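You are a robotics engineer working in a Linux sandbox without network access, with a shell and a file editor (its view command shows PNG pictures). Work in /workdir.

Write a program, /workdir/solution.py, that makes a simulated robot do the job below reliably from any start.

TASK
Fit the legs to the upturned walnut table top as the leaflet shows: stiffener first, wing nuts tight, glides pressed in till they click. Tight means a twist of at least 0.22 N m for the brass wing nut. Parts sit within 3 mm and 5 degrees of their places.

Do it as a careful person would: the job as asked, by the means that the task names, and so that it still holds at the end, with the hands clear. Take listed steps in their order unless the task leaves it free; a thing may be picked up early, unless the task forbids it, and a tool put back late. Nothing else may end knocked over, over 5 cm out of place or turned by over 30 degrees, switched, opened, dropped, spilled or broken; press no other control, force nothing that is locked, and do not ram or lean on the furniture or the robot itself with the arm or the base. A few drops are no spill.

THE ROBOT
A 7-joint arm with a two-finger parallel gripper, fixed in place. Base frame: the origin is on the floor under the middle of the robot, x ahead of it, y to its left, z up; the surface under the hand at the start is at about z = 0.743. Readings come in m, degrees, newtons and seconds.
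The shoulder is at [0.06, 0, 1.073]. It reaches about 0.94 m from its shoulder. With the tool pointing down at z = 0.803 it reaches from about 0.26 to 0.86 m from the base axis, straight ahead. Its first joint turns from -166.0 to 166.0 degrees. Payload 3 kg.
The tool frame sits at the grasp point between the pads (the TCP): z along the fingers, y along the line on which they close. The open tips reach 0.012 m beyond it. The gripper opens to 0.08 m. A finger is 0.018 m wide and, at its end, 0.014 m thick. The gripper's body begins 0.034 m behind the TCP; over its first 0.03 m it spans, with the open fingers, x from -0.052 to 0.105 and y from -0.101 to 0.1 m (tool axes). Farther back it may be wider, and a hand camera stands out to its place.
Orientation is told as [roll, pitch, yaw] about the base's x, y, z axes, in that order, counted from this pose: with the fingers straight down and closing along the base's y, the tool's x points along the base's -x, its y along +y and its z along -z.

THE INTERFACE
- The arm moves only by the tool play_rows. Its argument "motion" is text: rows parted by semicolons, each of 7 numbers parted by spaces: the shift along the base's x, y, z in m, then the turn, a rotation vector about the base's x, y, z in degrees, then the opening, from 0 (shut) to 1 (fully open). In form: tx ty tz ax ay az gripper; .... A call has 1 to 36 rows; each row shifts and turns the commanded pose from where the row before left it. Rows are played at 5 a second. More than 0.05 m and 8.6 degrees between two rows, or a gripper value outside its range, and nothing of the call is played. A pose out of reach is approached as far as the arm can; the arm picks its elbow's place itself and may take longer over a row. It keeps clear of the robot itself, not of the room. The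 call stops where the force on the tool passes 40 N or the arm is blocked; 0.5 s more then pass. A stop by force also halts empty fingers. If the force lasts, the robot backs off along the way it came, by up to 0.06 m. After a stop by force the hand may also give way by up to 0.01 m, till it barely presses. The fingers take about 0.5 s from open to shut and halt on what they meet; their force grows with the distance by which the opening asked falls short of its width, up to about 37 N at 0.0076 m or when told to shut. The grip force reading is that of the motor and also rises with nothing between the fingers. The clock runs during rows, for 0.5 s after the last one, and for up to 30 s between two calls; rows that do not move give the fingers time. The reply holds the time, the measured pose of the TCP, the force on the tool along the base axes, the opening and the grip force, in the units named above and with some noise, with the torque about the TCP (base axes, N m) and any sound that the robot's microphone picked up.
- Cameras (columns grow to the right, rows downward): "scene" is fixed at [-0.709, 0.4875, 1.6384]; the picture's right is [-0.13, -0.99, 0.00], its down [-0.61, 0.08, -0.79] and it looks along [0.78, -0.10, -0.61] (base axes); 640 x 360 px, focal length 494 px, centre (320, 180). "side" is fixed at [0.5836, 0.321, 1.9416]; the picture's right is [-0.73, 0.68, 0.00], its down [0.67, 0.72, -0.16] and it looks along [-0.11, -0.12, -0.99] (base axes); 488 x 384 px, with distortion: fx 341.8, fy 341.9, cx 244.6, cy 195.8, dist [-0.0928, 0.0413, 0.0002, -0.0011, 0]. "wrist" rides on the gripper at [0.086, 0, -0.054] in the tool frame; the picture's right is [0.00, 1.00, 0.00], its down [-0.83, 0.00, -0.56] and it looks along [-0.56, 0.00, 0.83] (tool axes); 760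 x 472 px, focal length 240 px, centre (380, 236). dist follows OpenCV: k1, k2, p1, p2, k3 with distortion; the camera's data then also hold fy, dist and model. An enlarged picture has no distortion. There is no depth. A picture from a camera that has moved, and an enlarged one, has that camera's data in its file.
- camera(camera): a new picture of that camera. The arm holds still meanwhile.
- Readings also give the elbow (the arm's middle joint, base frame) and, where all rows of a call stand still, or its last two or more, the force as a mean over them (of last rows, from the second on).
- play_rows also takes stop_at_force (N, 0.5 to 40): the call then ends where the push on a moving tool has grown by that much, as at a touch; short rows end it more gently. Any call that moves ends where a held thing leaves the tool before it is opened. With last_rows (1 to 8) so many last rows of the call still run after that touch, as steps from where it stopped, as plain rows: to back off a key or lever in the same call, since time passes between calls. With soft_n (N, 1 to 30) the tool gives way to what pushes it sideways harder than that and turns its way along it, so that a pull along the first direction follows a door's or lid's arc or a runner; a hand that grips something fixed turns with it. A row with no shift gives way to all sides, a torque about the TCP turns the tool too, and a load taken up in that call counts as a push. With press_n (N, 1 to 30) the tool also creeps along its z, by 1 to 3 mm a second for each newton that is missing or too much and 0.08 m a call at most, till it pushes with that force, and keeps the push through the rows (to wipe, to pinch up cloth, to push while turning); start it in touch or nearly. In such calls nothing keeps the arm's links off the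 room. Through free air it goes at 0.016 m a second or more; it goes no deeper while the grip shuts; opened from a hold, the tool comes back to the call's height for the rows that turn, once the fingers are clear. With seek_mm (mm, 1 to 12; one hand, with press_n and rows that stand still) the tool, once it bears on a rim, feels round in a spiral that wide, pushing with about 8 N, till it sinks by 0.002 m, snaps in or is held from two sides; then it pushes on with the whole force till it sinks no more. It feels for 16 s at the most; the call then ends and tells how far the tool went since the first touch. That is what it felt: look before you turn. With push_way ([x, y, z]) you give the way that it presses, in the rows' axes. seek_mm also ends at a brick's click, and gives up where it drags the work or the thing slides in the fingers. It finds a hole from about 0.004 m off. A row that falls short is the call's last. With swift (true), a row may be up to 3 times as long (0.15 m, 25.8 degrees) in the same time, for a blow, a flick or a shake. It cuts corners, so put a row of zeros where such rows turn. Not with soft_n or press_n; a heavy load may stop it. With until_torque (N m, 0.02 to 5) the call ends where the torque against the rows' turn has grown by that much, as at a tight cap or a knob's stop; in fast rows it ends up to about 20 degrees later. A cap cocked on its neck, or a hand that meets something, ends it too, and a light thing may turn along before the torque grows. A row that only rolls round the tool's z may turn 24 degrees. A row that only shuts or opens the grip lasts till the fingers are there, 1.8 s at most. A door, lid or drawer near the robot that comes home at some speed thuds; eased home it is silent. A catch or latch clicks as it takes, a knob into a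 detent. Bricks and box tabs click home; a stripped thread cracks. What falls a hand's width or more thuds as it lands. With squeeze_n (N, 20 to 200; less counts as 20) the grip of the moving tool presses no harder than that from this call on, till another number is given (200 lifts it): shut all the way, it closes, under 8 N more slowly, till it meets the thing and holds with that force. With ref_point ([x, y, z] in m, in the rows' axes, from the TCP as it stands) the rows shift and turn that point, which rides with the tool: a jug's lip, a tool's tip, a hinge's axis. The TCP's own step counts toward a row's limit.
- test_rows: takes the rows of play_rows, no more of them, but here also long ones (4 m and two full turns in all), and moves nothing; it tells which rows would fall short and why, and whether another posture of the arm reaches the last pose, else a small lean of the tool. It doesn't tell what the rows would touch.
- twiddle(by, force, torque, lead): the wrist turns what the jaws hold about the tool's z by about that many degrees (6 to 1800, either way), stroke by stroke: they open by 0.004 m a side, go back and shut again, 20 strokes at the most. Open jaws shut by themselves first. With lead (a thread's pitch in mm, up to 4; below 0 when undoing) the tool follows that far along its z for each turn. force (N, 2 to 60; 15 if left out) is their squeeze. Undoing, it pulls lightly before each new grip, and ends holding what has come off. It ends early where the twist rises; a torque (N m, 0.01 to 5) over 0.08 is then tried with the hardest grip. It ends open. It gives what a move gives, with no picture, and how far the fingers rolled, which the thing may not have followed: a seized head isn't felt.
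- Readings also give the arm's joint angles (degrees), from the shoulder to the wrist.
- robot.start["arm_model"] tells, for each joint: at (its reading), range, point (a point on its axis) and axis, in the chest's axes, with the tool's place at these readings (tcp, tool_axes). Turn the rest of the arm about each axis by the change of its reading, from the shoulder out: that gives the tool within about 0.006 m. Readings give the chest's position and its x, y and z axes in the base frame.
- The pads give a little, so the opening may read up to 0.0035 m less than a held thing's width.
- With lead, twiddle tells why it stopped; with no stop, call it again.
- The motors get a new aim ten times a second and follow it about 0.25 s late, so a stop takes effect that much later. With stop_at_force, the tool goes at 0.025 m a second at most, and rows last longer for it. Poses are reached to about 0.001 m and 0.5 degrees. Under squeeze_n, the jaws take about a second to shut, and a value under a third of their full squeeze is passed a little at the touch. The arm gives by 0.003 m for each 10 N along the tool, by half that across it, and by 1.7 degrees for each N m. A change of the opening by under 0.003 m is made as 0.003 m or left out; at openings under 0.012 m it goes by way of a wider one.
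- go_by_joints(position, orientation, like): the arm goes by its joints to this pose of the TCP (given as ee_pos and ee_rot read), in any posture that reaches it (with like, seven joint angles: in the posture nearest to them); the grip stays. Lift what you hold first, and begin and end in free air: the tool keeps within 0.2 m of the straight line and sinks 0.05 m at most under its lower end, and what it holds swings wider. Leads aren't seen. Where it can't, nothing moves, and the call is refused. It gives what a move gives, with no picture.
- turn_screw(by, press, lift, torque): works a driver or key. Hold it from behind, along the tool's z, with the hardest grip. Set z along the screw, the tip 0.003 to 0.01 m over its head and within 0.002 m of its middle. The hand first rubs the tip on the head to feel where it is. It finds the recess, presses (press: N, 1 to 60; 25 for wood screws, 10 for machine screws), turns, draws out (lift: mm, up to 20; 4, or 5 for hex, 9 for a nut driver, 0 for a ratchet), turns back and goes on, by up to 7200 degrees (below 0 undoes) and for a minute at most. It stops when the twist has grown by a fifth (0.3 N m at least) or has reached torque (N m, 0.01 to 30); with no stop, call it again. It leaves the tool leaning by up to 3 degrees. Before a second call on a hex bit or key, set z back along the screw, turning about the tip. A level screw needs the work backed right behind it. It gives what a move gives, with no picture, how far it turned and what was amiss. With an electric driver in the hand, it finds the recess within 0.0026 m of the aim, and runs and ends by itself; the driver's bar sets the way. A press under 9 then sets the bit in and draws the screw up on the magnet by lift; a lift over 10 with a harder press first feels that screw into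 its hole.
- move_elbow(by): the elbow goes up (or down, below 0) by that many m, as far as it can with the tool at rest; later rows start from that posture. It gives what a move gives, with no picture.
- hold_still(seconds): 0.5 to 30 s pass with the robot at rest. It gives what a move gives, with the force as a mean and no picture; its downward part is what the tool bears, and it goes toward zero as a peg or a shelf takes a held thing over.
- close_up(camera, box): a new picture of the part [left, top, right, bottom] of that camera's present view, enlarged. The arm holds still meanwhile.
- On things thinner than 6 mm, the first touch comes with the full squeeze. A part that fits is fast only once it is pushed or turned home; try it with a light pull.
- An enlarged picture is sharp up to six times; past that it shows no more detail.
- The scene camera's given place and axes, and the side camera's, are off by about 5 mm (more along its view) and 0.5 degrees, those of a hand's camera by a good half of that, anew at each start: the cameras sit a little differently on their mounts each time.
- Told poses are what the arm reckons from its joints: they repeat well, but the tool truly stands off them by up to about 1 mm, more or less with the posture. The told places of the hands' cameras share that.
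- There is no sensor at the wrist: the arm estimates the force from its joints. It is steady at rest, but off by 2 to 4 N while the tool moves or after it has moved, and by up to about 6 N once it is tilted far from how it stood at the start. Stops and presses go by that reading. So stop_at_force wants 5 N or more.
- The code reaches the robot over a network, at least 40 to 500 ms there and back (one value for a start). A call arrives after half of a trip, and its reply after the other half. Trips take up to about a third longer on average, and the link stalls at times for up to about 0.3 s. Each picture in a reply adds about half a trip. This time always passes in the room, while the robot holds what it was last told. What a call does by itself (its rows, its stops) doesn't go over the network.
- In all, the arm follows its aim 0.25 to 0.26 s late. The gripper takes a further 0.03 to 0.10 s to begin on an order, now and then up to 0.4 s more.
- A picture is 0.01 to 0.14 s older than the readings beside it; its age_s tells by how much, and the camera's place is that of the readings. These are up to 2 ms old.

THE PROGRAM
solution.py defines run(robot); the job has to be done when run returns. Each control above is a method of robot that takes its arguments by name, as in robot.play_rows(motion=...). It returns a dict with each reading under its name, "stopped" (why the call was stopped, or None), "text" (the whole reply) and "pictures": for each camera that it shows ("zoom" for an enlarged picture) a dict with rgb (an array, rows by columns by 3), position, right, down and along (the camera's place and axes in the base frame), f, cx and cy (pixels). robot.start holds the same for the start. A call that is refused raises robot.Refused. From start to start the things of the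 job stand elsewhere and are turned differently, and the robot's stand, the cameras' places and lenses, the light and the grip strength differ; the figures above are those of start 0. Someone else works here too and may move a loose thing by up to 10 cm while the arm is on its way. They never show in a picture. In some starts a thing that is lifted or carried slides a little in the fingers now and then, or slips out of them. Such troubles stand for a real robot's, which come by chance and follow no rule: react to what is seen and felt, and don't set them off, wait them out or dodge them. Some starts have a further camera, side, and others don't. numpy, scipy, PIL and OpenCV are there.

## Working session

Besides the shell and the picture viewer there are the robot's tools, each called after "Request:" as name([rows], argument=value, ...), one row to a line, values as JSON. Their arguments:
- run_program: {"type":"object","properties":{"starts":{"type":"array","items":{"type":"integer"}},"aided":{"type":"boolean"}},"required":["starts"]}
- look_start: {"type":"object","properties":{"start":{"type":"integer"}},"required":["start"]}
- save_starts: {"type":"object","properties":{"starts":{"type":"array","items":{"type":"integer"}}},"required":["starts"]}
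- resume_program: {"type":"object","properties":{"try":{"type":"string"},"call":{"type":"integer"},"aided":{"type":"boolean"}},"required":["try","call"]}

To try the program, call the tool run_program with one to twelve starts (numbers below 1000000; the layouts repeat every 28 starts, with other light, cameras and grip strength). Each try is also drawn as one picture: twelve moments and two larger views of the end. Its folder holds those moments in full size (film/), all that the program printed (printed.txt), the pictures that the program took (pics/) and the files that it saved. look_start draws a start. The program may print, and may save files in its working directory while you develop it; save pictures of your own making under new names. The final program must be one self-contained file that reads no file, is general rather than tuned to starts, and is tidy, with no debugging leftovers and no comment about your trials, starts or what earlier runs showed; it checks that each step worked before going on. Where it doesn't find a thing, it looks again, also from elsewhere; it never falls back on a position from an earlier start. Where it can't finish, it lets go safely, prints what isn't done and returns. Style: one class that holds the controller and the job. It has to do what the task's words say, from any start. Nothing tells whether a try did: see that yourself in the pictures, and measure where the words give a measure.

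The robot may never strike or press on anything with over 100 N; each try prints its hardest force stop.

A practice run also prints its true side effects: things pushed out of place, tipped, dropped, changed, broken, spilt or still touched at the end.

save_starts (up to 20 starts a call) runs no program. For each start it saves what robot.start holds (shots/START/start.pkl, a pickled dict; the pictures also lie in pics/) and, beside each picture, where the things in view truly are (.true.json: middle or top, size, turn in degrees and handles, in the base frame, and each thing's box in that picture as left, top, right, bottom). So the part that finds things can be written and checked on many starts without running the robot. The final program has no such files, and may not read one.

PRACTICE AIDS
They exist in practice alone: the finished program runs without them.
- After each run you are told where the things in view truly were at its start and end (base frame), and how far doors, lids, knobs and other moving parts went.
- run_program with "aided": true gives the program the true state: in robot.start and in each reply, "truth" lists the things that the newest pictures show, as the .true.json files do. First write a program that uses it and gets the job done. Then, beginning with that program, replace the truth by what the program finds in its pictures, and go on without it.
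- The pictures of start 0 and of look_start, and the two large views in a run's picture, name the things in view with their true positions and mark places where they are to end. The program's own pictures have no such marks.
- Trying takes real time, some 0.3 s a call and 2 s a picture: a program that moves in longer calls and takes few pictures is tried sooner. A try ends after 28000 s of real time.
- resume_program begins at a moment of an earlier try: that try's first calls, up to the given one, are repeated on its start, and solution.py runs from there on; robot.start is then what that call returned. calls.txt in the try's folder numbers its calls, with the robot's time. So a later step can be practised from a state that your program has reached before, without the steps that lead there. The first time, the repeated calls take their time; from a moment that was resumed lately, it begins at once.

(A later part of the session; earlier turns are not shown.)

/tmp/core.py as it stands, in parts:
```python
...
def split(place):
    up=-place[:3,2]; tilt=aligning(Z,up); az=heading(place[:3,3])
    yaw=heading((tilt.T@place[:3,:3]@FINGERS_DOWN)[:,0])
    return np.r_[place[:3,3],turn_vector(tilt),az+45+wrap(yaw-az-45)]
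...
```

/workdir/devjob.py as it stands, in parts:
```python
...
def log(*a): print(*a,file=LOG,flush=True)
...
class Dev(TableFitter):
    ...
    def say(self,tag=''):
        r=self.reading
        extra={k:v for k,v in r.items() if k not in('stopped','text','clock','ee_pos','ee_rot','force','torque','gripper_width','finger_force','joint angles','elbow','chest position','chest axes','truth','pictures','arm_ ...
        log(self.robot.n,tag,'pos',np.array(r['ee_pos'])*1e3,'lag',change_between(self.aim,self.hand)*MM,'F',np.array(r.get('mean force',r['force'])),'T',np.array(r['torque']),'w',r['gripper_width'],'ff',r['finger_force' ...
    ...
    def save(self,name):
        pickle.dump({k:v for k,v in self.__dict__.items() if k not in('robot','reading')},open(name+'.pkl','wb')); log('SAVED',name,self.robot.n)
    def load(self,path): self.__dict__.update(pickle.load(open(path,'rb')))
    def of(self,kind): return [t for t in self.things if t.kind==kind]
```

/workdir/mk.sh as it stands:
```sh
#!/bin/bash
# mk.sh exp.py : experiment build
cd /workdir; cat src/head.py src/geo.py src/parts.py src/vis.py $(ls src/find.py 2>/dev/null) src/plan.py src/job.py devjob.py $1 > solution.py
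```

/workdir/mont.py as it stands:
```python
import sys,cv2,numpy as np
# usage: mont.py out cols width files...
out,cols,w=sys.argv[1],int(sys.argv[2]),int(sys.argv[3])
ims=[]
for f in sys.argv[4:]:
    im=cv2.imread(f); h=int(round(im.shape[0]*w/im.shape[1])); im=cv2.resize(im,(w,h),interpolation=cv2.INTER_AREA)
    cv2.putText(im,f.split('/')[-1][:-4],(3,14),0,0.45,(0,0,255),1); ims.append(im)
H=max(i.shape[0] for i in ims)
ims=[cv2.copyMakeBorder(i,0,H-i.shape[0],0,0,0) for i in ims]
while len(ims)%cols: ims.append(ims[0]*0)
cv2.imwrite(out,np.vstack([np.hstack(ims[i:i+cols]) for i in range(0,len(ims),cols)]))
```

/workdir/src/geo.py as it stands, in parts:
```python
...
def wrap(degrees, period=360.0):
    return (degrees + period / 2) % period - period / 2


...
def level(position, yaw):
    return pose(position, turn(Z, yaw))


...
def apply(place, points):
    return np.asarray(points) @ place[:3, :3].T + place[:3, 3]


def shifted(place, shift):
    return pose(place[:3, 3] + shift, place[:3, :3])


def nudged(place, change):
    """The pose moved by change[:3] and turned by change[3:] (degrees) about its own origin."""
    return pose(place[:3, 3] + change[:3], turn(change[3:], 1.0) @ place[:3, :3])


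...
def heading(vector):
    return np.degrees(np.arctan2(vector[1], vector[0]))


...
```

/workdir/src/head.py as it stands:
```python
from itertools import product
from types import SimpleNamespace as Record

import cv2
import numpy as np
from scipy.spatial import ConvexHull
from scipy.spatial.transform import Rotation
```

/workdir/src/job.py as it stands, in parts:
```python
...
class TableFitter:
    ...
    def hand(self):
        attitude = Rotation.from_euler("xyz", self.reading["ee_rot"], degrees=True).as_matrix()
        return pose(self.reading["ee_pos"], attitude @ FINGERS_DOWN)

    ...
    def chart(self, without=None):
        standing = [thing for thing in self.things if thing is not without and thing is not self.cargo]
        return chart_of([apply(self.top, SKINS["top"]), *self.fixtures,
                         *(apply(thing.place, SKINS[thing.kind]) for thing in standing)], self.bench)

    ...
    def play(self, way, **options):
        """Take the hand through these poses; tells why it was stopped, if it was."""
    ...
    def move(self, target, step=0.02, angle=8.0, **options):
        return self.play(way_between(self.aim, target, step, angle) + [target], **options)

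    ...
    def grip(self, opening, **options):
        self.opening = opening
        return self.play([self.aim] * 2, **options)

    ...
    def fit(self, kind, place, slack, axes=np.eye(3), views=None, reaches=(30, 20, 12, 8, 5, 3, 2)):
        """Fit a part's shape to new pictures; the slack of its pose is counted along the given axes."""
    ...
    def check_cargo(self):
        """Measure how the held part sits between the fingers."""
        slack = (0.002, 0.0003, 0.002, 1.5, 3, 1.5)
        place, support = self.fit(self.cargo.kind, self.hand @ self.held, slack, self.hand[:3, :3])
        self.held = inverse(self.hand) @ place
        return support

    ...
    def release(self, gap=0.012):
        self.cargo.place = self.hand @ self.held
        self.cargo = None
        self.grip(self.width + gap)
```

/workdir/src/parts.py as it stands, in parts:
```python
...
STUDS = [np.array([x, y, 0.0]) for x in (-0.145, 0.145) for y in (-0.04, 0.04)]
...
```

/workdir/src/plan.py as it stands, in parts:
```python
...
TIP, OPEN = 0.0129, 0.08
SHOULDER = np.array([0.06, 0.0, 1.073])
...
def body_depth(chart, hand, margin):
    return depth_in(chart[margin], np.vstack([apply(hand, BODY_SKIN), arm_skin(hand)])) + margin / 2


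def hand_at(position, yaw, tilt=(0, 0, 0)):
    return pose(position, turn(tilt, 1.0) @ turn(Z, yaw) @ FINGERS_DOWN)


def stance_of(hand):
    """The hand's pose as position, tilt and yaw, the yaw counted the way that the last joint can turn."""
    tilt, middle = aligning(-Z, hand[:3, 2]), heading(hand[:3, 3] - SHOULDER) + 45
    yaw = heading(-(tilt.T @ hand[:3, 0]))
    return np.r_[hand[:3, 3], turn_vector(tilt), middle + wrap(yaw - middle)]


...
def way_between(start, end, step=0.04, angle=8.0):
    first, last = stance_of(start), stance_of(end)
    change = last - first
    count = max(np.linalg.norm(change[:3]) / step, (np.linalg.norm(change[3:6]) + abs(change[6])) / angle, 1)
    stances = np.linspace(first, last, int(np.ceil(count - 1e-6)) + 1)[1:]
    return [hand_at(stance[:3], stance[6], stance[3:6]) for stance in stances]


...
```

```bash
cd /workdir/runs/012_start2; cut -c1-170 log.txt | awk '/ down /{d=$0; getline; n++; sub(/.*F /,"F ",d); sub(/ T .*/,"",d); printf "   %s %s\n",$0,d; next} {print}' | tr -s ' ' | head -150
```

```text
61 fit frame [-0.2 0.14 -0.05 0. 0. -0.14] sup 0.85
70 fit frame held [ 0.11 0.18 0.71 -0.03 -0.04 0.2 ] sup 0.82
71 held pos [368.1 263.2 861.4] lag [ 0. 0.2 -0.4 -0.06 0.17 -0.01] F [ 0.62 -0.02 -6.65] T [ 0.06 0.73 -0.28] w 0.0215 ff 32.1 
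75 fit frame held [ 0.38 0.4 0.34 -0.19 0. 0.1 ] sup 0.84
 [ 0.75 -0.16 24.34 0.16 0.01 -0.15] F [ 0.44 -0.51 -5.7 ]
 [ 0.65 -0.06 21.64 0.16 0.01 -0.15] F [ 0.48 -0.11 -5.87]
 [ 0.75 -0.36 20.34 0.16 0.01 -0.15] F [ 0.12 -1.18 -5.86]
 [ 0.75 -0.56 17.84 0.16 0.01 -0.15] F [ 0.39 -0.81 -6.26]
 [ 0.85 0.14 16.44 0.16 0.01 -0.15] F [-0.26 -1.56 -6.84]
 [ 0.55 -0.06 14.34 0.16 0.01 -0.15] F [-0.14 -0.33 -5.95]
 [ 0.65 0.04 12.44 0.16 0.01 -0.15] F [-0.3 -0.02 -6.41]
 [ 0.35 0.14 10.34 0.16 0.01 -0.15] F [ 0.64 -1.22 -6.38]
 [ 0.95 -0.36 8.34 0.16 0.01 -0.15] F [ 0.43 -0.91 -5.77]
 [ 0.75 -0.16 5.64 0.16 0.01 -0.15] F [ 0.41 -0.58 -6.43]
 [ 0.65 0.44 4.24 0.16 0.01 -0.15] F [ 0.9 -0.3 -6.66]
 [ 0.65 -0.26 2.24 0.16 0.01 -0.15] F [ 0.24 0.05 -6.48]
 [ 0.68 0.05 0.61 0.17 -0.06 -0.11] F [ 0.73 -0.69 -6.02]
97 fit frame [ 0.46 -0.12 0.04 -0.11 -0.05 -0.01] sup 0.82
101 fit frame [-0.08 -0.05 0.05 0. 0. -0.19] sup 0.87
105 fit frame [0.16 0.09 0.05 0. 0. 0.05] sup 0.80
109 fit frame [-0.08 -0.39 0.19 0. 0. -0.06] sup 0.81
119 fit frame held [ 0.23 -0.29 0.66 -0.07 -0.05 -0.26] sup 0.86
120 held pos [ 576.2 -292.2 862.7] lag [ 0.9 0.8 0.4 -0.27 -0.15 0.1 ] F [-1.08 0.05 -6.05] T [ 0.06 -0.65 -0.2 ] w 0.0215 ff 31.8 
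125 fit frame held [-0.01 -0.06 2.44 0.97 -0.25 -0.2 ] sup 0.61
 [ 0.18 -0.22 54.23 -0.15 0.93 -0.17] F [ 0.81 3.45 -4.72]
 [ 0.18 -0.22 54.23 -0.15 0.93 -0.17] F [ 0.79 3.45 -4.71]
 [ 0.18 -0.22 54.23 -0.15 0.93 -0.17] F [ 0.77 3.45 -4.7 ]
 [ 0.18 -0.22 54.23 -0.15 0.93 -0.17] F [ 0.78 3.47 -4.69]
 [ 0.18 -0.22 54.23 -0.15 0.93 -0.17] F [ 0.8 3.46 -4.7 ]
 [ 0.18 -0.22 54.23 -0.15 0.93 -0.17] F [ 0.8 3.49 -4.7 ]
 [ 0.18 -0.22 54.23 -0.15 0.93 -0.17] F [ 0.81 3.47 -4.66]
 [ 0.18 -0.22 54.23 -0.15 0.93 -0.17] F [ 0.79 3.42 -4.7 ]
 [ 0.18 -0.22 54.23 -0.15 0.93 -0.17] F [ 0.79 3.43 -4.69]
 [ 0.18 -0.22 54.23 -0.15 0.93 -0.17] F [ 0.81 3.44 -4.69]
 [ 0.18 -0.22 54.23 -0.15 0.93 -0.17] F [ 0.81 3.45 -4.68]
 [ 0.18 -0.22 54.23 -0.15 0.93 -0.17] F [ 0.79 3.42 -4.66]
 [ 0.18 -0.22 54.23 -0.15 0.93 -0.17] F [ 0.8 3.47 -4.67]
147 fit frame [-0.41 -0.4 0.19 -0.15 -0.1 -0.4 ] sup 0.80
SAVED s3 147
149 fit washer [ 0.39 0.08 0.13 0. 0. -0.01] sup 0.83
151 fit washer [-0.05 -0.04 0.17 0. 0. -0.01] sup 0.85
156 fit washer held [-0.47 -0.11 -0.11 -0.46 0.82 -0.08] sup 0.35
156 held pos [411.3 332.3 807.7] lag [ 0.3 0.1 0. -0.38 -0. -0.11] F [-1.6 -0.9 -0.4] T [ 0.22 -0.09 0.04] w 0.0222 ff 32.1 
158 fit washer held [-0.1 -0.2 0.03 -0. -0.47 0. ] sup 0.44
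 [ 0.85 -0.01 15.36 -0.03 -0.2 0.01] F [-0.17 1.22 0.09]
 [ 0.85 -0.11 13.06 -0.03 -0.2 0.01] F [0.91 1.26 0.11]
 [ 0.75 -0.21 11.26 -0.03 -0.2 0.01] F [ 0.58 1.01 -0.08]
 [ 0.75 -0.11 9.16 -0.03 -0.2 0.01] F [0.04 1.09 1.14]
 [ 1.05 -0.11 7.26 -0.03 -0.2 0.01] F [ 0.22 0.65 -0.31]
 [ 0.85 -0.11 5.26 -0.03 -0.2 0.01] F [ 0.15 1.73 -0.23]
 [ 0.95 -0.11 2.96 -0.03 -0.2 0.01] F [0.49 0.4 0.52]
 [ 0.95 -0.31 0.86 -0.03 -0.2 0.01] F [ 0.63 -0.31 -0.58]
173 fit washer [-0.06 0.13 0.36 -0.11 -0.13 0. ] sup 0.81
175 fit washer [ 0.44 0.03 0.34 0. 0. -0.01] sup 0.90
183 fit washer held [ 0.26 0.24 -0.18 0.05 -0.08 -0.01] sup 0.95
183 held pos [469.4 332.1 807.7] lag [-0.4 0.2 -0.1 -0.02 -0.06 -0.33] F [ 0.1 1.8 -0.8] T [-0.1 -0.03 -0.1 ] w 0.0222 ff 32.4 
185 fit washer held [ 0.04 0. -0.03 0.05 0.03 -0.01] sup 0.88
 [-0.12 -0.32 14.54 -0.08 0.21 -0. ] F [-0.01 1.15 0.05]
 [-0.05 0.01 12.84 0.13 -0.14 -0.12] F [ 0.01 1. -0.65]
 [-0.05 0.11 10.74 0.13 -0.14 -0.12] F [ 0.56 0.08 -0.36]
 [-0.15 0.01 8.84 0.13 -0.14 -0.12] F [ 1.17 0.58 -0.22]
 [-0.25 0.11 6.64 0.13 -0.14 -0.12] F [ 0.12 0.43 -0.73]
 [-0.05 0.21 4.74 0.13 -0.14 -0.12] F [-0.47 0.56 -0.42]
 [-0.05 -0.19 2.74 0.13 -0.14 -0.12] F [0.86 0.51 0.17]
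 [ 0.05 0.11 0.54 0.13 -0.14 -0.12] F [ 1.37 1.31 -0.31]
197 fit washer [-0.03 0.09 0.56 0.09 -0.06 0. ] sup 0.79
199 fit washer [ 0.73 0.22 0.23 0. 0. -0.01] sup 0.84
207 fit washer held [ 0.44 0.13 -0.43 0.26 0.12 0.04] sup 0.86
207 held pos [531.6 332.8 808.3] lag [ 0.2 0.4 0.6 -0.06 -0.02 -0.09] F [-0.1 1.4 -0.5] T [-0.08 -0.02 0.06] w 0.0222 ff 32.0 
209 fit washer held [-0.27 0.01 0.16 -0.12 -0.3 -0.02] sup 0.97
 [-0.01 -0.44 15.18 0.33 -0.13 -0.28] F [-0.1 1.19 0.03]
 [-0.21 -0.24 12.98 0.33 -0.13 -0.28] F [-0.88 1.41 0.24]
 [-0.31 -0.34 11.28 0.33 -0.13 -0.28] F [ 0.35 1.16 -0.08]
 [-0.01 -0.34 8.58 0.33 -0.13 -0.28] F [-0.35 0.99 -0.51]
 [-0.41 -0.44 7.18 0.33 -0.13 -0.28] F [-0.1 1.6 -1.11]
 [-0.41 -0.54 5.28 0.33 -0.13 -0.28] F [0.28 1.67 0.95]
 [-0.41 -0.34 2.98 0.33 -0.13 -0.28] F [-0.48 2.5 0.13]
 [-0.31 -0.54 1.18 0.33 -0.13 -0.28] F [-0.2 0.64 1.24]
222 fit washer [-0.13 -0.29 0.81 0.18 -0.2 0. ] sup 0.76
224 fit washer [ 0.46 0.11 0.42 0. 0. -0.02] sup 0.91
232 fit washer held [ 0.17 -0.52 -0.66 1.92 0.91 -0.35] sup 0.96
232 held pos [589.9 331.4 808. ] lag [ 0. -0.4 0.1 0.12 -0.07 -0.29] F [-0.3 0.5 -1.1] T [0.02 0.04 0.06] w 0.0227 ff 32.2 
234 fit washer held [ 0.07 -0.02 -0.07 0.11 0.07 -0.02] sup 0.96
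 [ 0.26 0.14 14.91 0.04 -0.06 -0.14] F [-0.06 0.09 0.02]
 [ 0.06 0.14 12.71 0.04 -0.06 -0.14] F [ 0.84 0.57 -1.22]
 [ 0.06 0.14 10.71 0.04 -0.06 -0.14] F [ 0.2 0.87 -0.6 ]
 [ 0.26 0.24 8.61 0.04 -0.06 -0.14] F [ 0.47 1.5 -0.65]
 [ 0.16 0.34 6.61 0.04 -0.06 -0.14] F [-0.04 1.04 0.87]
 [ 0.36 0.24 4.71 0.04 -0.06 -0.14] F [ 0.76 -0.21 -1.23]
 [-0.14 0.14 3.31 0.04 -0.06 -0.14] F [ 0.07 1.38 -0.21]
 [-0.14 0.24 1.11 0.04 -0.06 -0.14] F [-0.15 0.8 -0.13]
248 fit washer [ 0.06 0.35 0.72 0.16 -0.13 0. ] sup 0.69
SAVED s4 248
250 fit nut [ 0.68 -0.08 0.28 0. 0. -1.04] sup 0.77
255 fit nut held [ 0.32 -0.2 -0.57 0.24 0.09 -0.04] sup 0.79
255 held pos [ 466.4 -501.8 786.1] lag [ 0.2 -0.1 0.4 0.03 0.09 0. ] F [0.4 2.1 0.1] T [-0.15 0.07 0.05] w 0.015 ff 31.8 
257 fit nut held [-0.06 -0. 0.05 -0.27 -0.06 -0.75] sup 0.68
SAVED s5 258
 [ 0.3 -0.18 18. 0.07 0.05 -0.14] F [0.63 0.93 0.39]
 [ 0.4 0.02 17.3 0.07 0.05 -0.14] F [ 0.56 0.5 -0.46]
 [ 0.4 -0.18 16.2 0.07 0.05 -0.14] F [-0.25 1.13 -0.66]
 [ 0.3 -0.18 15.2 0.07 0.05 -0.14] F [ 0.23 1.3 -0.54]
 [ 0.4 -0.08 14. 0.07 0.05 -0.14] F [0.61 1.12 0.59]
 [ 0.3 -0.08 13. 0.07 0.05 -0.14] F [ 0.66 1.26 -0.81]
 [ 0.3 -0.18 12.1 0.07 0.05 -0.14] F [ 1. 0.22 -0.06]
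 [ 0.5 -0.18 11.3 0.07 0.05 -0.14] F [0.55 0.01 0.1 ]
 [ 0.5 -0.18 10.1 0.07 0.05 -0.14] F [ 0.11 0.56 -0.17]
268 fit nut held [-0.03 -0. 0.02 0.21 -0.08 -0.33] sup 0.74
```

```bash
cd /workdir/runs/012_start2; grep -n -E '^(12[0-9]|13[0-2]|14[3-7]) ' log.txt | cut -c1-260; ls; sed -n 60,75p calls.txt; python3 /workdir/mont.py /tmp/a.png 4 400 dbg/0125* dbg/0147*0.jpg dbg/0156* dbg/0158* dbg/0173* dbg/0183* dbg/0250* dbg/0255* dbg/0257* dbg/0268*
```

```text
36:120 held pos [ 576.2 -292.2  862.7] lag [ 0.9   0.8   0.4  -0.27 -0.15  0.1 ] F [-1.08  0.05 -6.05] T [ 0.06 -0.65 -0.2 ] w 0.0215 ff 31.8  
37:125 fit frame held [-0.01 -0.06  2.44  0.97 -0.25 -0.2 ] sup 0.61
38:130 down pos [ 376.5 -162.8  920.3] lag [ 0.  0.  2. -0.  0. -0.] F [ 0.81  3.45 -4.72] T [0.03 0.48 0.12] w 0.0217 ff 31.7  
40:131 down pos [ 376.5 -162.8  920.3] lag [ 0.  0.  4. -0.  0. -0.] F [ 0.79  3.45 -4.71] T [0.01 0.49 0.13] w 0.0217 ff 31.6  
42:132 down pos [ 376.5 -162.8  920.3] lag [ 0.  0.  6. -0.  0. -0.] F [ 0.77  3.45 -4.7 ] T [0.   0.43 0.12] w 0.0217 ff 31.7  
64:147 fit frame  [-0.41 -0.4   0.19 -0.15 -0.1  -0.4 ] sup 0.80
calls.txt
dbg
film
film.png
log.txt
pics
printed.txt
s3.pkl
s4.pkl
s5.pkl
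solution.py
60 74.5 s close_up
61 74.6 s close_up
62 76.2 s play_rows
63 77.6 s play_rows
64 79.0 s play_rows
65 81.0 s play_rows
66 82.2 s play_rows
67 84.2 s play_rows
68 84.3 s close_up
69 84.5 s close_up
70 84.6 s close_up
71 87.1 s play_rows
72 90.5 s play_rows
73 90.6 s close_up
74 90.8 s close_up
75 91.0 s close_up
```

View /tmp/a.png

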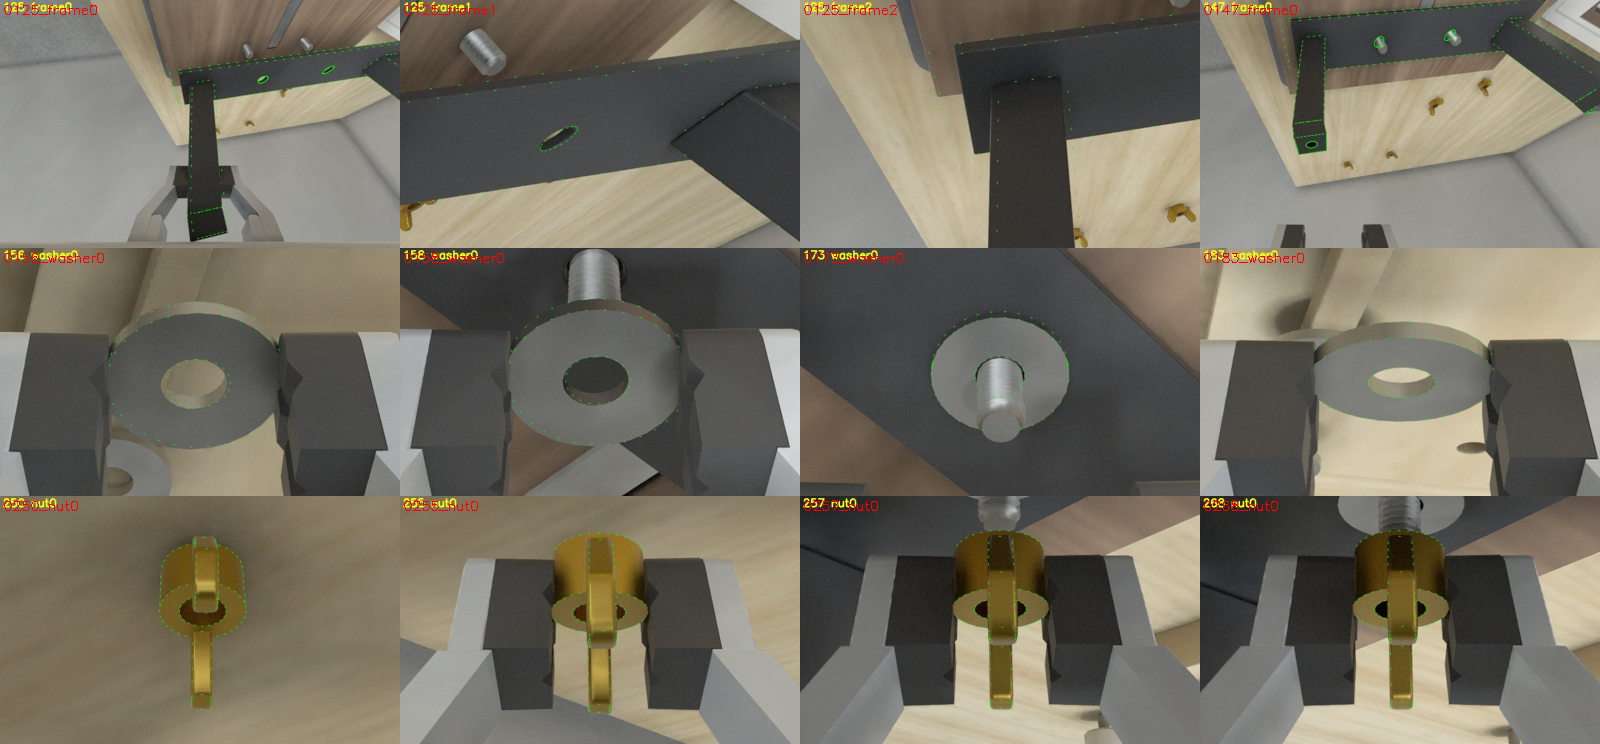

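```bash
cd /workdir
cat > /tmp/e4.py <<'EOF'
def run(robot):
    c=Dev(robot); c.load('/workdir/runs/012_start2/s5.pkl'); c.robot.n=268; c.aim=c.hand
    nut=c.cargo; stud=apply(c.top,STUDS[1]); ch=c.chart()
    az=heading(stud-SHOULDER)
    log('yaw',stance_of(c.hand),'az',az)
    log([(y,round(1000*body_depth(ch,hand_at(stud+Z*0.020,y),0.006))) for y in range(-120,230,10) if body_depth(ch,hand_at(stud+Z*0.020,y),0.006)<0])
    def z(): return 1000*((c.hand@c.held)[2,3]-stud[2])
    c.move(shifted(c.aim,-Z*0.010),0.0005,stop_at_force=5); c.say('touch'); log('nut z',z())
    c.play([c.aim]*4); c.say('rest'); c.check_cargo(); log('nut z',z())
    c.save('s6')
    for k in range(8):
        c.play([nudged(c.aim,np.r_[0,0,0,0,0,-10])]*2,press_n=3); c.say('turn'); log('nut z',z(),stance_of(c.hand)[6])
    log(c.reading['text'])
    c.release(0.03)
    nut.place,_=c.fit('nut',nut.place,(0.0005,0.0005,0.002,1,1,5)); log('free nut z',1000*(nut.place[2,3]-stud[2]),heading(nut.place[:3,0]))
    c.save('s7')
EOF
./mk.sh /tmp/e4.py
```

```text
(no output)
```

Request:
resume_program(try="012_start2", call=268)

```text
start 2: the program ran to its end; ended at 375 s after 13 calls; force stops 0; side effects: none; picture: runs/013_start2/film.png
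truly, at the start (base frame, m): steel stiffener middle [0.576, -0.378, 0.747], turned 8.0 degrees; steel leg frame middle [0.491, 0.252, 0.8], turned -96.0 degrees; steel leg frame middle [0.452, -0.293, 0.8], turned -89.0 degrees; wide washer middle [0.41, 0.332, 0.767], turned -90.0 degrees; wide washer middle [0.47, 0.332, 0.767], turned -90.0 degrees; wide washer middle [0.53, 0.332, 0.767], turned -90.0 degrees; wide washer middle [0.59, 0.332, 0.767], turned -90.0 degrees; brass wing nut middle [0.466, -0.502, 0.75], turned -39.0 degrees; white glide middle [0.71, 0.395, 0.75], turned 121.0 degrees; brass wing nut middle [0.589, -0.48, 0.75], turned -17.0 degrees; white glide middle [0.321, 0.309, 0.75], turned 0.0 degrees; brass wing nut middle [0.615, -0.302, 0.75], turned 90.0 degrees; white glide middle [0.346, 0.368, 0.75], turned -92.0 degrees; brass wing nut middle [0.691, -0.27, 0.75], turned 123.0 degrees; white glide middle [0.59, 0.471, 0.75], turned 146.0 degrees; walnut table top middle [0.5, -0.02, 0.766], turned -90.0 degrees
truly, at the end (base frame, m): steel stiffener middle [0.5, -0.021, 0.764], turned 90.0 degrees; steel leg frame middle [0.5, 0.125, 0.831], turned -90.0 degrees; steel leg frame middle [0.499, -0.165, 0.831], turned 90.0 degrees; wide washer middle [0.46, 0.125, 0.776], turned -150.0 degrees; wide washer middle [0.54, 0.125, 0.776], turned -60.0 degrees; wide washer middle [0.46, -0.165, 0.776], turned -60.0 degrees; wide washer middle [0.54, -0.165, 0.776], turned -75.0 degrees; brass wing nut middle [0.54, 0.125, 0.794], turned -34.0 degrees; white glide middle [0.71, 0.395, 0.75], turned 121.0 degrees; brass wing nut middle [0.589, -0.48, 0.75], turned -17.0 degrees; white glide middle [0.321, 0.309, 0.75], turned 0.0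 degrees; brass wing nut middle [0.615, -0.302, 0.75], turned 90.0 degrees; white glide middle [0.346, 0.368, 0.75], turned -92.0 degrees; brass wing nut middle [0.691, -0.27, 0.75], turned 123.0 degrees; white glide middle [0.59, 0.471, 0.75], turned 146.0 degrees; walnut table top middle [0.5, -0.02, 0.766], turned -90.0 degrees
```

```bash
cd /workdir/runs/013_start2; cut -c1-250 log.txt | tr -s ' '
```

```text
yaw [ 0.54 0.12 0.8 6.96 -7.04 0. 44.11] az 14.607057577855342
[(-40, -2), (-30, -32), (-20, -25), (-10, -24), (0, -32), (10, -25), (20, -25), (30, -32), (140, -23), (150, -32), (210, -32)]
269 STOP pos [539.8 125. 800.4] lag [0. 0. 0. 0. 0. 0.] F [ 0.4 0.2 -1. ] T [-0.03 0.06 0.07] w 0.015 ff 32.0 stopped in row 4: the force on the tool changed by as much as was asked; the commanded pose now lies on the ro {'stopped in row 4': "the
269 touch pos [539.8 125. 800.4] lag [0. 0. 0. 0. 0. 0.] F [ 0.4 0.2 -1. ] T [-0.03 0.06 0.07] w 0.015 ff 32.0 stopped in row 4: the force on the tool changed by as much as was asked; the commanded pose now lies on the ro {'stopped in row 4': "th
nut z 14.40447595479377
270 rest pos [539.8 125. 800.4] lag [0. 0. 0. 0. 0. 0.] F [ 0.51 0.25 -0.84] T [-0.02 0.08 0.09] w 0.015 ff 31.7 
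271 fit nut held [-0.15 -0. 0.52 0.24 -0.37 -0.38] sup 0.78
nut z 13.913739087391686
SAVED s6 271
272 turn pos [539.8 125.1 800.4] lag [ 0. 0.1 0. 0.08 0.06 -0.28] F [-4.4 -0.5 4. ] T [-0.08 0.05 -0.07] w 0.015 ff 31.9 
nut z 13.913645282918164 33.817321894696704
273 turn pos [539.8 125.2 800.3] lag [ 0. 0.2 -0.1 -0.05 -0.13 -0.12] F [-0.4 1.1 3.4] T [-0.09 0.08 -0.03] w 0.015 ff 31.8 
nut z 13.814676768346024 24.0
274 turn pos [539.8 125.2 800.3] lag [ 0. 0.2 -0.1 0.12 -0.07 -0.18] F [0.2 1.8 2.3] T [-0.09 0.07 0.07] w 0.015 ff 31.9 
nut z 13.814444272889915 13.917497750336253
275 turn pos [539.8 125.3 800.2] lag [ 0. 0.3 -0.2 0.02 -0.3 -0. ] F [-0.5 -0.1 3.3] T [0.21 0.02 0.16] w 0.015 ff 32.4 
nut z 13.716274233579906 4.108924764484058
276 turn pos [539.8 125.3 800.2] lag [ 0. 0.3 -0.2 0.07 -0.31 -0.08] F [-0.3 4.8 1.1] T [-0.06 0.11 0.05] w 0.015 ff 32.1 
nut z 13.716180516112786 -5.982150457546965
277 turn pos [539.8 125.3 800.1] lag [ 0. 0.3 -0.3 0.13 -0.25 -0.17] F [-3. 4.1 2.3] T [-0.04 -0.05 0.08] w 0.015 ff 32.0 
nut z 13.615240535052475 -16.073489517369055
278 turn pos [539.8 125.3 800.1] lag [ 0. 0.3 -0.3 0. -0.22 -0.08] F [-2.5 4.5 2. ] T [-0.08 0.02 0.12] w 0.015 ff 31.8 
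nut z 13.615289351479486 -25.982326367169662
279 turn pos [539.9 125.4 800. ] lag [ 0.1 0.4 -0.4 0.02 -0.14 0.12] F [-2.1 4.7 2.7] T [-0.18 -0.03 0.18] w 0.015 ff 32.0 
nut z 13.514444272889946 -35.78250224966374
clock: 372.8
ee_pos: [0.5399, 0.1254, 0.8]
ee_rot: [0.2, -10.0, -35.8]
force: [-2.1, 4.7, 2.7]
torque: [-0.18, -0.03, 0.18]
gripper_width: 0.015
finger_force: 32.0
joint angles: [38.2, 23.0, -20.8, 141.1, -0.7, 11.3, 55.9]
elbow: [0.231, 0.0971, 1.334]
joints allow a turn about the tool's z of: [110.0, -310.0]
chest position: [-0.0001, 0.0, 1.0729]
chest axes: [[1.0, 0.0, 0.0001], [0.0, 1.0, -0.0001], [-0.0001, 0.0001, 1.0]]
281 fit nut [-0.1 0.06 0.07 0.25 -0.07 -0.48] sup 0.84
free nut z 13.584651050299158 -35.1575491606359
SAVED s7 281
```

```bash
cd /workdir; cat > /tmp/e5.py <<'EOF'
def run(robot):
    c=Dev(robot); c.load('/workdir/runs/013_start2/s7.pkl'); c.robot.n=281
    nut=min(c.of('nut'),key=lambda t:np.linalg.norm(t.place[:3,3]-apply(c.top,STUDS[1]))); stud=apply(c.top,STUDS[1])
    psi=heading(nut.place[:3,0]); z=nut.place[2,3]; lo,hi=-42,42
    def at(y): return hand_at((stud[0],stud[1],z+0.003+TIP),y)
    c.opening=0.052; c.move(at(-35),0.005)
    for k in range(30):
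        for y in np.arange(hi,lo,-1.0):
            d=wrap(psi-y,180)
            if abs(d)<=20 or abs(d)>=80: break
        c.opening=0.052; c.play([c.aim]+way_between(c.aim,at(y),0.01,20)+[at(y)])
        c.grip(0.0); w=c.width; t0=c.reading['torque'][2]
        s=c.play(way_between(c.aim,at(lo),0.01,10)+[at(lo)],until_torque=0.12)
        t1=c.reading['torque'][2]; F=c.reading['force']; y1=stance_of(c.hand)[6]
        psi+=y1-y; z+=(y1-y)/360*0.0015
        log(c.robot.n,'stroke',k,'d %.0f'%d,'w',w,c.width,'T',t0,t1,'F',F,'yaw %.0f'%y1,'z %.2f'%(1000*(z-stud[2])),bool(s))
        if s and z-stud[2]<0.0075: break
        c.grip(0.052)
        p,_=c.fit('nut',level((stud[0],stud[1],z),psi),(0.0005,0.0005,0.001,0.5,0.5,5)); psi=heading(p[:3,0]); z=p[2,3]
    c.psi,c.z=psi,z; c.save('s8')
EOF
./mk.sh /tmp/e5.py
```

```text
(no output)
```

Request:
resume_program(try="013_start2", call=281)

```text
start 2: the program ran to its end; ended at 593 s after 151 calls; force stops 0; side effects: none; picture: runs/014_start2/film.png
truly, at the start (base frame, m): steel stiffener middle [0.576, -0.378, 0.747], turned 8.0 degrees; steel leg frame middle [0.491, 0.252, 0.8], turned -96.0 degrees; steel leg frame middle [0.452, -0.293, 0.8], turned -89.0 degrees; wide washer middle [0.41, 0.332, 0.767], turned -90.0 degrees; wide washer middle [0.47, 0.332, 0.767], turned -90.0 degrees; wide washer middle [0.53, 0.332, 0.767], turned -90.0 degrees; wide washer middle [0.59, 0.332, 0.767], turned -90.0 degrees; brass wing nut middle [0.466, -0.502, 0.75], turned -39.0 degrees; white glide middle [0.71, 0.395, 0.75], turned 121.0 degrees; brass wing nut middle [0.589, -0.48, 0.75], turned -17.0 degrees; white glide middle [0.321, 0.309, 0.75], turned 0.0 degrees; brass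 wing nut middle [0.615, -0.302, 0.75], turned 90.0 degrees; white glide middle [0.346, 0.368, 0.75], turned -92.0 degrees; brass wing nut middle [0.691, -0.27, 0.75], turned 123.0 degrees; white glide middle [0.59, 0.471, 0.75], turned 146.0 degrees; walnut table top middle [0.5, -0.02, 0.766], turned -90.0 degrees
truly, at the end (base frame, m): steel stiffener middle [0.5, -0.021, 0.764], turned 90.0 degrees; steel leg frame middle [0.5, 0.125, 0.831], turned -90.0 degrees; steel leg frame middle [0.499, -0.165, 0.831], turned 90.0 degrees; wide washer middle [0.459, 0.125, 0.776], turned -150.0 degrees; wide washer middle [0.54, 0.125, 0.776], turned -60.0 degrees; wide washer middle [0.459, -0.165, 0.776], turned -60.0 degrees; wide washer middle [0.54, -0.164, 0.776], turned -75.0 degrees; brass wing nut middle [0.54, 0.125, 0.788], turned -140.0 degrees; white glide middle [0.71, 0.395, 0.75], turned 121.0 degrees; brass wing nut middle [0.589, -0.48, 0.75], turned -17.0 degrees; white glide middle [0.321, 0.309, 0.75], turned 0.0 degrees; brass wing nut middle [0.615, -0.302, 0.75], turned 90.0 degrees; white glide middle [0.346, 0.368, 0.75], turned -92.0 degrees; brass wing nut middle [0.691, -0.27, 0.75], turned 123.0 degrees; white glide middle [0.59, 0.471, 0.75], turned 146.0 degrees; walnut table top middle [0.5, -0.02, 0.766], turned -90.0 degrees
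```

```bash
cd /workdir/runs/014_start2; cut -c1-200 log.txt | tr -s ' '
```

```text
285 STOP pos [540.6 124.9 799.4] lag [0. 0. 0. 0. 0. 0.] F [-0.3 0.4 -1.1] T [0.06 0.08 0.14] w 0.0143 ff 32.2 stopped in row 3: the torque grew by the amount asked; the commanded pose is now the mea
285 stroke 0 d -19 w 0.0143 0.0143 T 0.03 0.14 F [-0.3, 0.4, -1.1] yaw -34 z 13.51 True
287 fit nut [-0.03 0.2 0.2 0.15 -0.13 -1.06] sup 0.83
290 stroke 1 d 84 w 0.0372 0.0372 T 0.1 0.09 F [-1.6, 3.6, -0.1] yaw -42 z 13.36 False
292 fit nut [ 0.21 -0.06 0. -0.02 -0.04 0.59] sup 0.82
295 stroke 2 d 0 w 0.0147 0.0147 T 0.04 0.01 F [-0.1, 0.8, 1.1] yaw -42 z 13.01 False
297 fit nut [ 0.06 -0.2 0.01 0.04 -0.13 -1.5 ] sup 0.87
300 STOP pos [540.1 125. 800.1] lag [0. 0. 0. 0. 0. 0.] F [-0.5 1.8 -0.8] T [-0.02 0.09 0.23] w 0.0372 ff 31.9 stopped in row 3: the torque grew by the amount asked; the commanded pose is now the 
300 stroke 3 d -85 w 0.0372 0.0372 T -0.01 0.23 F [-0.5, 1.8, -0.8] yaw 29 z 12.97 True
302 fit nut [ 0.15 -0.14 -0.02 0.02 -0.11 -0.19] sup 0.80
305 stroke 4 d 82 w 0.0372 0.0372 T 0.1 0.04 F [0.0, 0.8, 0.8] yaw -42 z 12.60 False
307 fit nut [ 0.4 0.07 0.2 0.02 -0.13 1.65] sup 0.79
310 stroke 5 d -1 w 0.0147 0.0147 T 0.04 0.08 F [-0.6, 1.0, -0.4] yaw -42 z 12.45 False
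312 fit nut [ 0.35 0.03 0.05 -0.01 -0.03 -1.11] sup 0.83
315 STOP pos [540.4 125.3 799.7] lag [0. 0. 0. 0. 0. 0.] F [-1.1 1. -1.1] T [ 0.01 -0.09 0.1 ] w 0.0372 ff 31.7 stopped in row 9: the torque grew by the amount asked; the commanded pose is now the 
315 stroke 6 d -86 w 0.0372 0.0372 T 0.07 0.1 F [-1.1, 1.0, -1.1] yaw -35 z 12.17 True
317 fit nut [ 0.45 0.14 -0.3 -0.03 -0.2 0.64] sup 0.87
320 stroke 7 d 18 w 0.014 0.014 T 0.05 0.05 F [-0.7, 1.5, 0.9] yaw -42 z 11.52 False
322 fit nut [ 0.02 -0.15 0.43 -0.16 0.07 2.39] sup 0.76
325 stroke 8 d -20 w 0.014 0.014 T 0.11 0.04 F [-0.1, 1.4, 0.2] yaw -42 z 11.79 False
327 fit nut [ 0.04 -0.07 -0.21 0.1 -0.21 -0.74] sup 0.85
330 stroke 9 d 80 w 0.0372 0.0372 T 0.12 -0.01 F [-2.3, 3.6, 0.2] yaw -42 z 11.24 False
332 fit nut [ 0.08 -0.15 -0.13 -0.09 -0.1 -1.24] sup 0.78
335 stroke 10 d -5 w 0.0147 0.0147 T 0.08 0.06 F [-1.0, 0.3, 0.0] yaw -42 z 10.77 False
337 fit nut [ 0.08 -0.17 0.5 -0.05 -0.1 0.94] sup 0.80
340 stroke 11 d -88 w 0.0375 0.0375 T 0.2 0.07 F [-1.2, 1.6, -0.2] yaw -42 z 10.92 False
342 fit nut [ 0.22 -0.23 -0.03 -0.03 -0.16 0.19] sup 0.86
345 STOP pos [539.8 125.1 798.6] lag [0. 0. 0. 0. 0. 0.] F [-0.4 1. -0.3] T [-0.05 0.08 0.07] w 0.0147 ff 32.0 stopped in row 7: the torque grew by the amount asked; the commanded pose is now the 
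345 stroke 12 d 8 w 0.0147 0.0147 T 0.05 0.07 F [-0.4, 1.0, -0.3] yaw -12 z 10.67 True
347 fit nut [ 0.12 -0.15 0.11 -0.11 0.03 0.77] sup 0.76
350 stroke 13 d -19 w 0.014 0.014 T 0.04 0.04 F [-0.2, 1.1, -0.8] yaw -42 z 10.53 False
352 fit nut [ 0.05 -0.12 -0.06 0.19 -0.13 -0.32] sup 0.87
355 STOP pos [540.6 125.4 797.2] lag [0. 0. 0. 0. 0. 0.] F [-0.5 0.8 -1. ] T [-0.01 -0.02 0.07] w 0.0372 ff 31.9 stopped in row 4: the torque grew by the amount asked; the commanded pose is now the 
355 stroke 14 d 80 w 0.0372 0.0372 T 0.0 0.07 F [-0.5, 0.8, -1.0] yaw 13 z 10.37 True
357 fit nut [ 0.21 0.17 -0. 0.02 -0.14 -0.31] sup 0.75
360 stroke 15 d 80 w 0.0372 0.0372 T 0.06 0.11 F [-0.2, 1.8, -1.1] yaw -42 z 10.14 False
362 fit nut [ 0.21 -0.27 -0.07 -0.1 -0.05 -0.99] sup 0.81
365 stroke 16 d -5 w 0.0147 0.0147 T 0.07 0.06 F [-1.8, 4.1, -1.7] yaw -42 z 9.72 False
367 fit nut [-0.1 0.03 0.11 -0.05 -0.16 1.05] sup 0.80
370 stroke 17 d -88 w 0.0375 0.0375 T 0.2 0.07 F [0.0, 1.5, -1.7] yaw -42 z 9.49 False
372 fit nut [-0. -0.14 -0.24 -0.1 -0.17 0.77] sup 0.83
375 stroke 18 d 9 w 0.0147 0.0147 T 0.06 0.02 F [-0.6, 0.5, -0.8] yaw -42 z 8.90 False
377 fit nut [ 0.09 -0.06 0.23 -0.12 -0.02 -0.01] sup 0.83
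380 stroke 19 d -20 w 0.014 0.014 T 0.12 0.07 F [-0.2, 1.6, -0.3] yaw -42 z 9.01 False
382 fit nut [ 0.06 0.06 0.13 0.07 -0.11 -0.9 ] sup 0.86
385 STOP pos [539.9 125.2 796.1] lag [0. 0. 0. 0. 0. 0.] F [-0.8 0.9 -1.1] T [-0.12 -0.01 0.23] w 0.0372 ff 31.8 stopped in row 7: the torque grew by the amount asked; the commanded pose is now the 
385 stroke 20 d 80 w 0.0372 0.0372 T 0.07 0.23 F [-0.8, 0.9, -1.1] yaw -13 z 8.94 True
387 fit nut [ 0.14 -0.02 0.01 -0.18 -0.11 -0.39] sup 0.79
390 stroke 21 d 80 w 0.0372 0.0372 T 0.22 0.16 F [-0.5, 1.2, 1.0] yaw -42 z 8.82 False
392 fit nut [ 0.05 0.05 0.04 -0.17 -0.07 -0.66] sup 0.80
395 stroke 22 d -5 w 0.0147 0.0147 T 0.12 0.05 F [-0.8, 0.2, 0.9] yaw -42 z 8.51 False
397 fit nut [ 0.04 0.03 0.14 0.05 -0.1 0.98] sup 0.79
400 stroke 23 d -88 w 0.0375 0.0375 T 0.07 0.08 F [-1.7, 1.5, 0.1] yaw -42 z 8.30 False
402 fit nut [ 0.14 -0.06 -0.08 -0.14 -0.21 0.7 ] sup 0.79
405 stroke 24 d 9 w 0.0145 0.0145 T 0.17 0.04 F [-0.9, 1.2, 0.0] yaw -42 z 7.87 False
407 fit nut [-0.13 -0.01 0.41 -0.18 -0.01 0.26] sup 0.82
410 stroke 25 d -20 w 0.014 0.014 T 0.06 0.01 F [-0.2, 1.5, -0.6] yaw -42 z 8.16 False
412 fit nut [-0.16 0.02 -0.08 0.02 -0.14 -0.59] sup 0.82
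415 stroke 26 d 80 w 0.0372 0.0372 T 0.03 -0.01 F [-1.0, 0.7, -1.0] yaw -42 z 7.75 False
417 fit nut [-0.19 -0.04 0.08 -0.08 -0.14 -1.34] sup 0.75
420 STOP pos [539.7 125.1 795.4] lag [0. 0. 0. 0. 0. 0.] F [-0.9 2.5 0.3] T [-0.14 -0.11 0.17] w 0.0147 ff 32.0 stopped in row 3: the torque grew by the amount asked; the commanded pose is now the 
420 stroke 27 d -5 w 0.0147 0.0147 T -0.04 0.17 F [-0.9, 2.5, 0.3] yaw 32 z 7.79 True
422 fit nut [-0.2 0.05 0.05 0.32 0.12 1.13] sup 0.83
425 stroke 28 d -14 w 0.0143 0.0143 T 0.08 0.11 F [0.0, 1.3, -0.2] yaw -42 z 7.49 False
427 fit nut [-0.2 0.03 0.06 -0.01 -0.18 -0.1 ] sup 0.81
430 stroke 29 d 82 w 0.0372 0.0372 T 0.09 0.07 F [0.0, 1.1, 0.2] yaw -42 z 7.20 False
432 fit nut [-0.26 -0.1 -0.44 -0.07 -0.12 -0.86] sup 0.70
SAVED s8 432
```

```bash
cd /workdir; cat > /tmp/e6.py <<'EOF'
def run(robot):
    c=Dev(robot); c.load('/workdir/runs/014_start2/s8.pkl'); c.robot.n=432
    stud=apply(c.top,STUDS[1]); psi,z=c.psi,c.z; lo,hi=-42,42
    def at(y): return hand_at((stud[0],stud[1],z+0.003+TIP),y)
    def tq(n=4):
        v=[]
        for k in range(n): c.play([c.aim]); v.append(c.reading['torque'][2])
        return np.array(v)
    def see():
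        nonlocal psi,z
        p,sup=TableFitter.fit(c,'nut',level((stud[0],stud[1],z),psi),(0.0005,0.0005,0.001,0.5,0.5,8)); psi=heading(p[:3,0]); z=p[2,3]; return 'psi %.1f z %.2f sup %.2f'%(psi,1000*(z-stud[2]),sup)
    done=False
    for k in range(5):
        for y in np.arange(hi,lo,-1.0):
            d=wrap(psi-y,180)
            if abs(d)<=20 or abs(d)>=80: break
        c.opening=0.052; c.play([c.aim]+way_between(c.aim,at(y),0.01,20)+[at(y)])
        log('open',tq(6)); c.grip(0.0); log('stroke',k,'d',d,'shut',tq(6),c.width,see())
        while y>lo+2:
            y-=6; p0=psi; c.play([at(y)]*2); t=tq(3); psi-=5; s=see()
            log(c.robot.n,'yaw %.1f'%stance_of(c.hand)[6],'cmd',y,'T %.2f'%t.mean(),t,'w',c.width,s,'F',c.reading['force'],[l for l in c.reading['text'].split('\n') if 'sound' in l or 'hear' in l])
            if t.mean()>0.9 or abs(wrap(psi-p0))<1: done=True
        c.grip(0.052); log('released',see())
        if done: break
    c.psi,c.z=psi,z; c.save('s9')
EOF
./mk.sh /tmp/e6.py
```

```text
(no output)
```

Request:
resume_program(try="014_start2", call=432)

```text
start 2: the program ran to its end; ended at 789 s after 261 calls; force stops 0; side effects: none; picture: runs/015_start2/film.png
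truly, at the start (base frame, m): steel stiffener middle [0.576, -0.378, 0.747], turned 8.0 degrees; steel leg frame middle [0.491, 0.252, 0.8], turned -96.0 degrees; steel leg frame middle [0.452, -0.293, 0.8], turned -89.0 degrees; wide washer middle [0.41, 0.332, 0.767], turned -90.0 degrees; wide washer middle [0.47, 0.332, 0.767], turned -90.0 degrees; wide washer middle [0.53, 0.332, 0.767], turned -90.0 degrees; wide washer middle [0.59, 0.332, 0.767], turned -90.0 degrees; brass wing nut middle [0.466, -0.502, 0.75], turned -39.0 degrees; white glide middle [0.71, 0.395, 0.75], turned 121.0 degrees; brass wing nut middle [0.589, -0.48, 0.75], turned -17.0 degrees; white glide middle [0.321, 0.309, 0.75], turned 0.0 degrees; brass wing nut middle [0.615, -0.302, 0.75], turned 90.0 degrees; white glide middle [0.346, 0.368, 0.75], turned -92.0 degrees; brass wing nut middle [0.691, -0.27, 0.75], turned 123.0 degrees; white glide middle [0.59, 0.471, 0.75], turned 146.0 degrees; walnut table top middle [0.5, -0.02, 0.766], turned -90.0 degrees
truly, at the end (base frame, m): steel stiffener middle [0.5, -0.021, 0.764], turned 90.0 degrees; steel leg frame middle [0.5, 0.125, 0.831], turned -90.0 degrees; steel leg frame middle [0.499, -0.165, 0.831], turned 90.0 degrees; wide washer middle [0.46, 0.125, 0.776], turned -150.0 degrees; wide washer middle [0.54, 0.125, 0.776], turned -60.0 degrees; wide washer middle [0.459, -0.165, 0.776], turned -60.0 degrees; wide washer middle [0.54, -0.164, 0.776], turned -75.0 degrees; brass wing nut middle [0.54, 0.125, 0.787], turned -9.0 degrees; white glide middle [0.71, 0.395, 0.75], turned 121.0 degrees; brass wing nut middle [0.589, -0.48, 0.75], turned -17.0 degrees; white glide middle [0.321, 0.309, 0.75], turned 0.0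 degrees; brass wing nut middle [0.615, -0.302, 0.75], turned 90.0 degrees; white glide middle [0.346, 0.368, 0.75], turned -92.0 degrees; brass wing nut middle [0.691, -0.27, 0.75], turned 123.0 degrees; white glide middle [0.59, 0.471, 0.75], turned 146.0 degrees; walnut table top middle [0.5, -0.02, 0.766], turned -90.0 degrees
```

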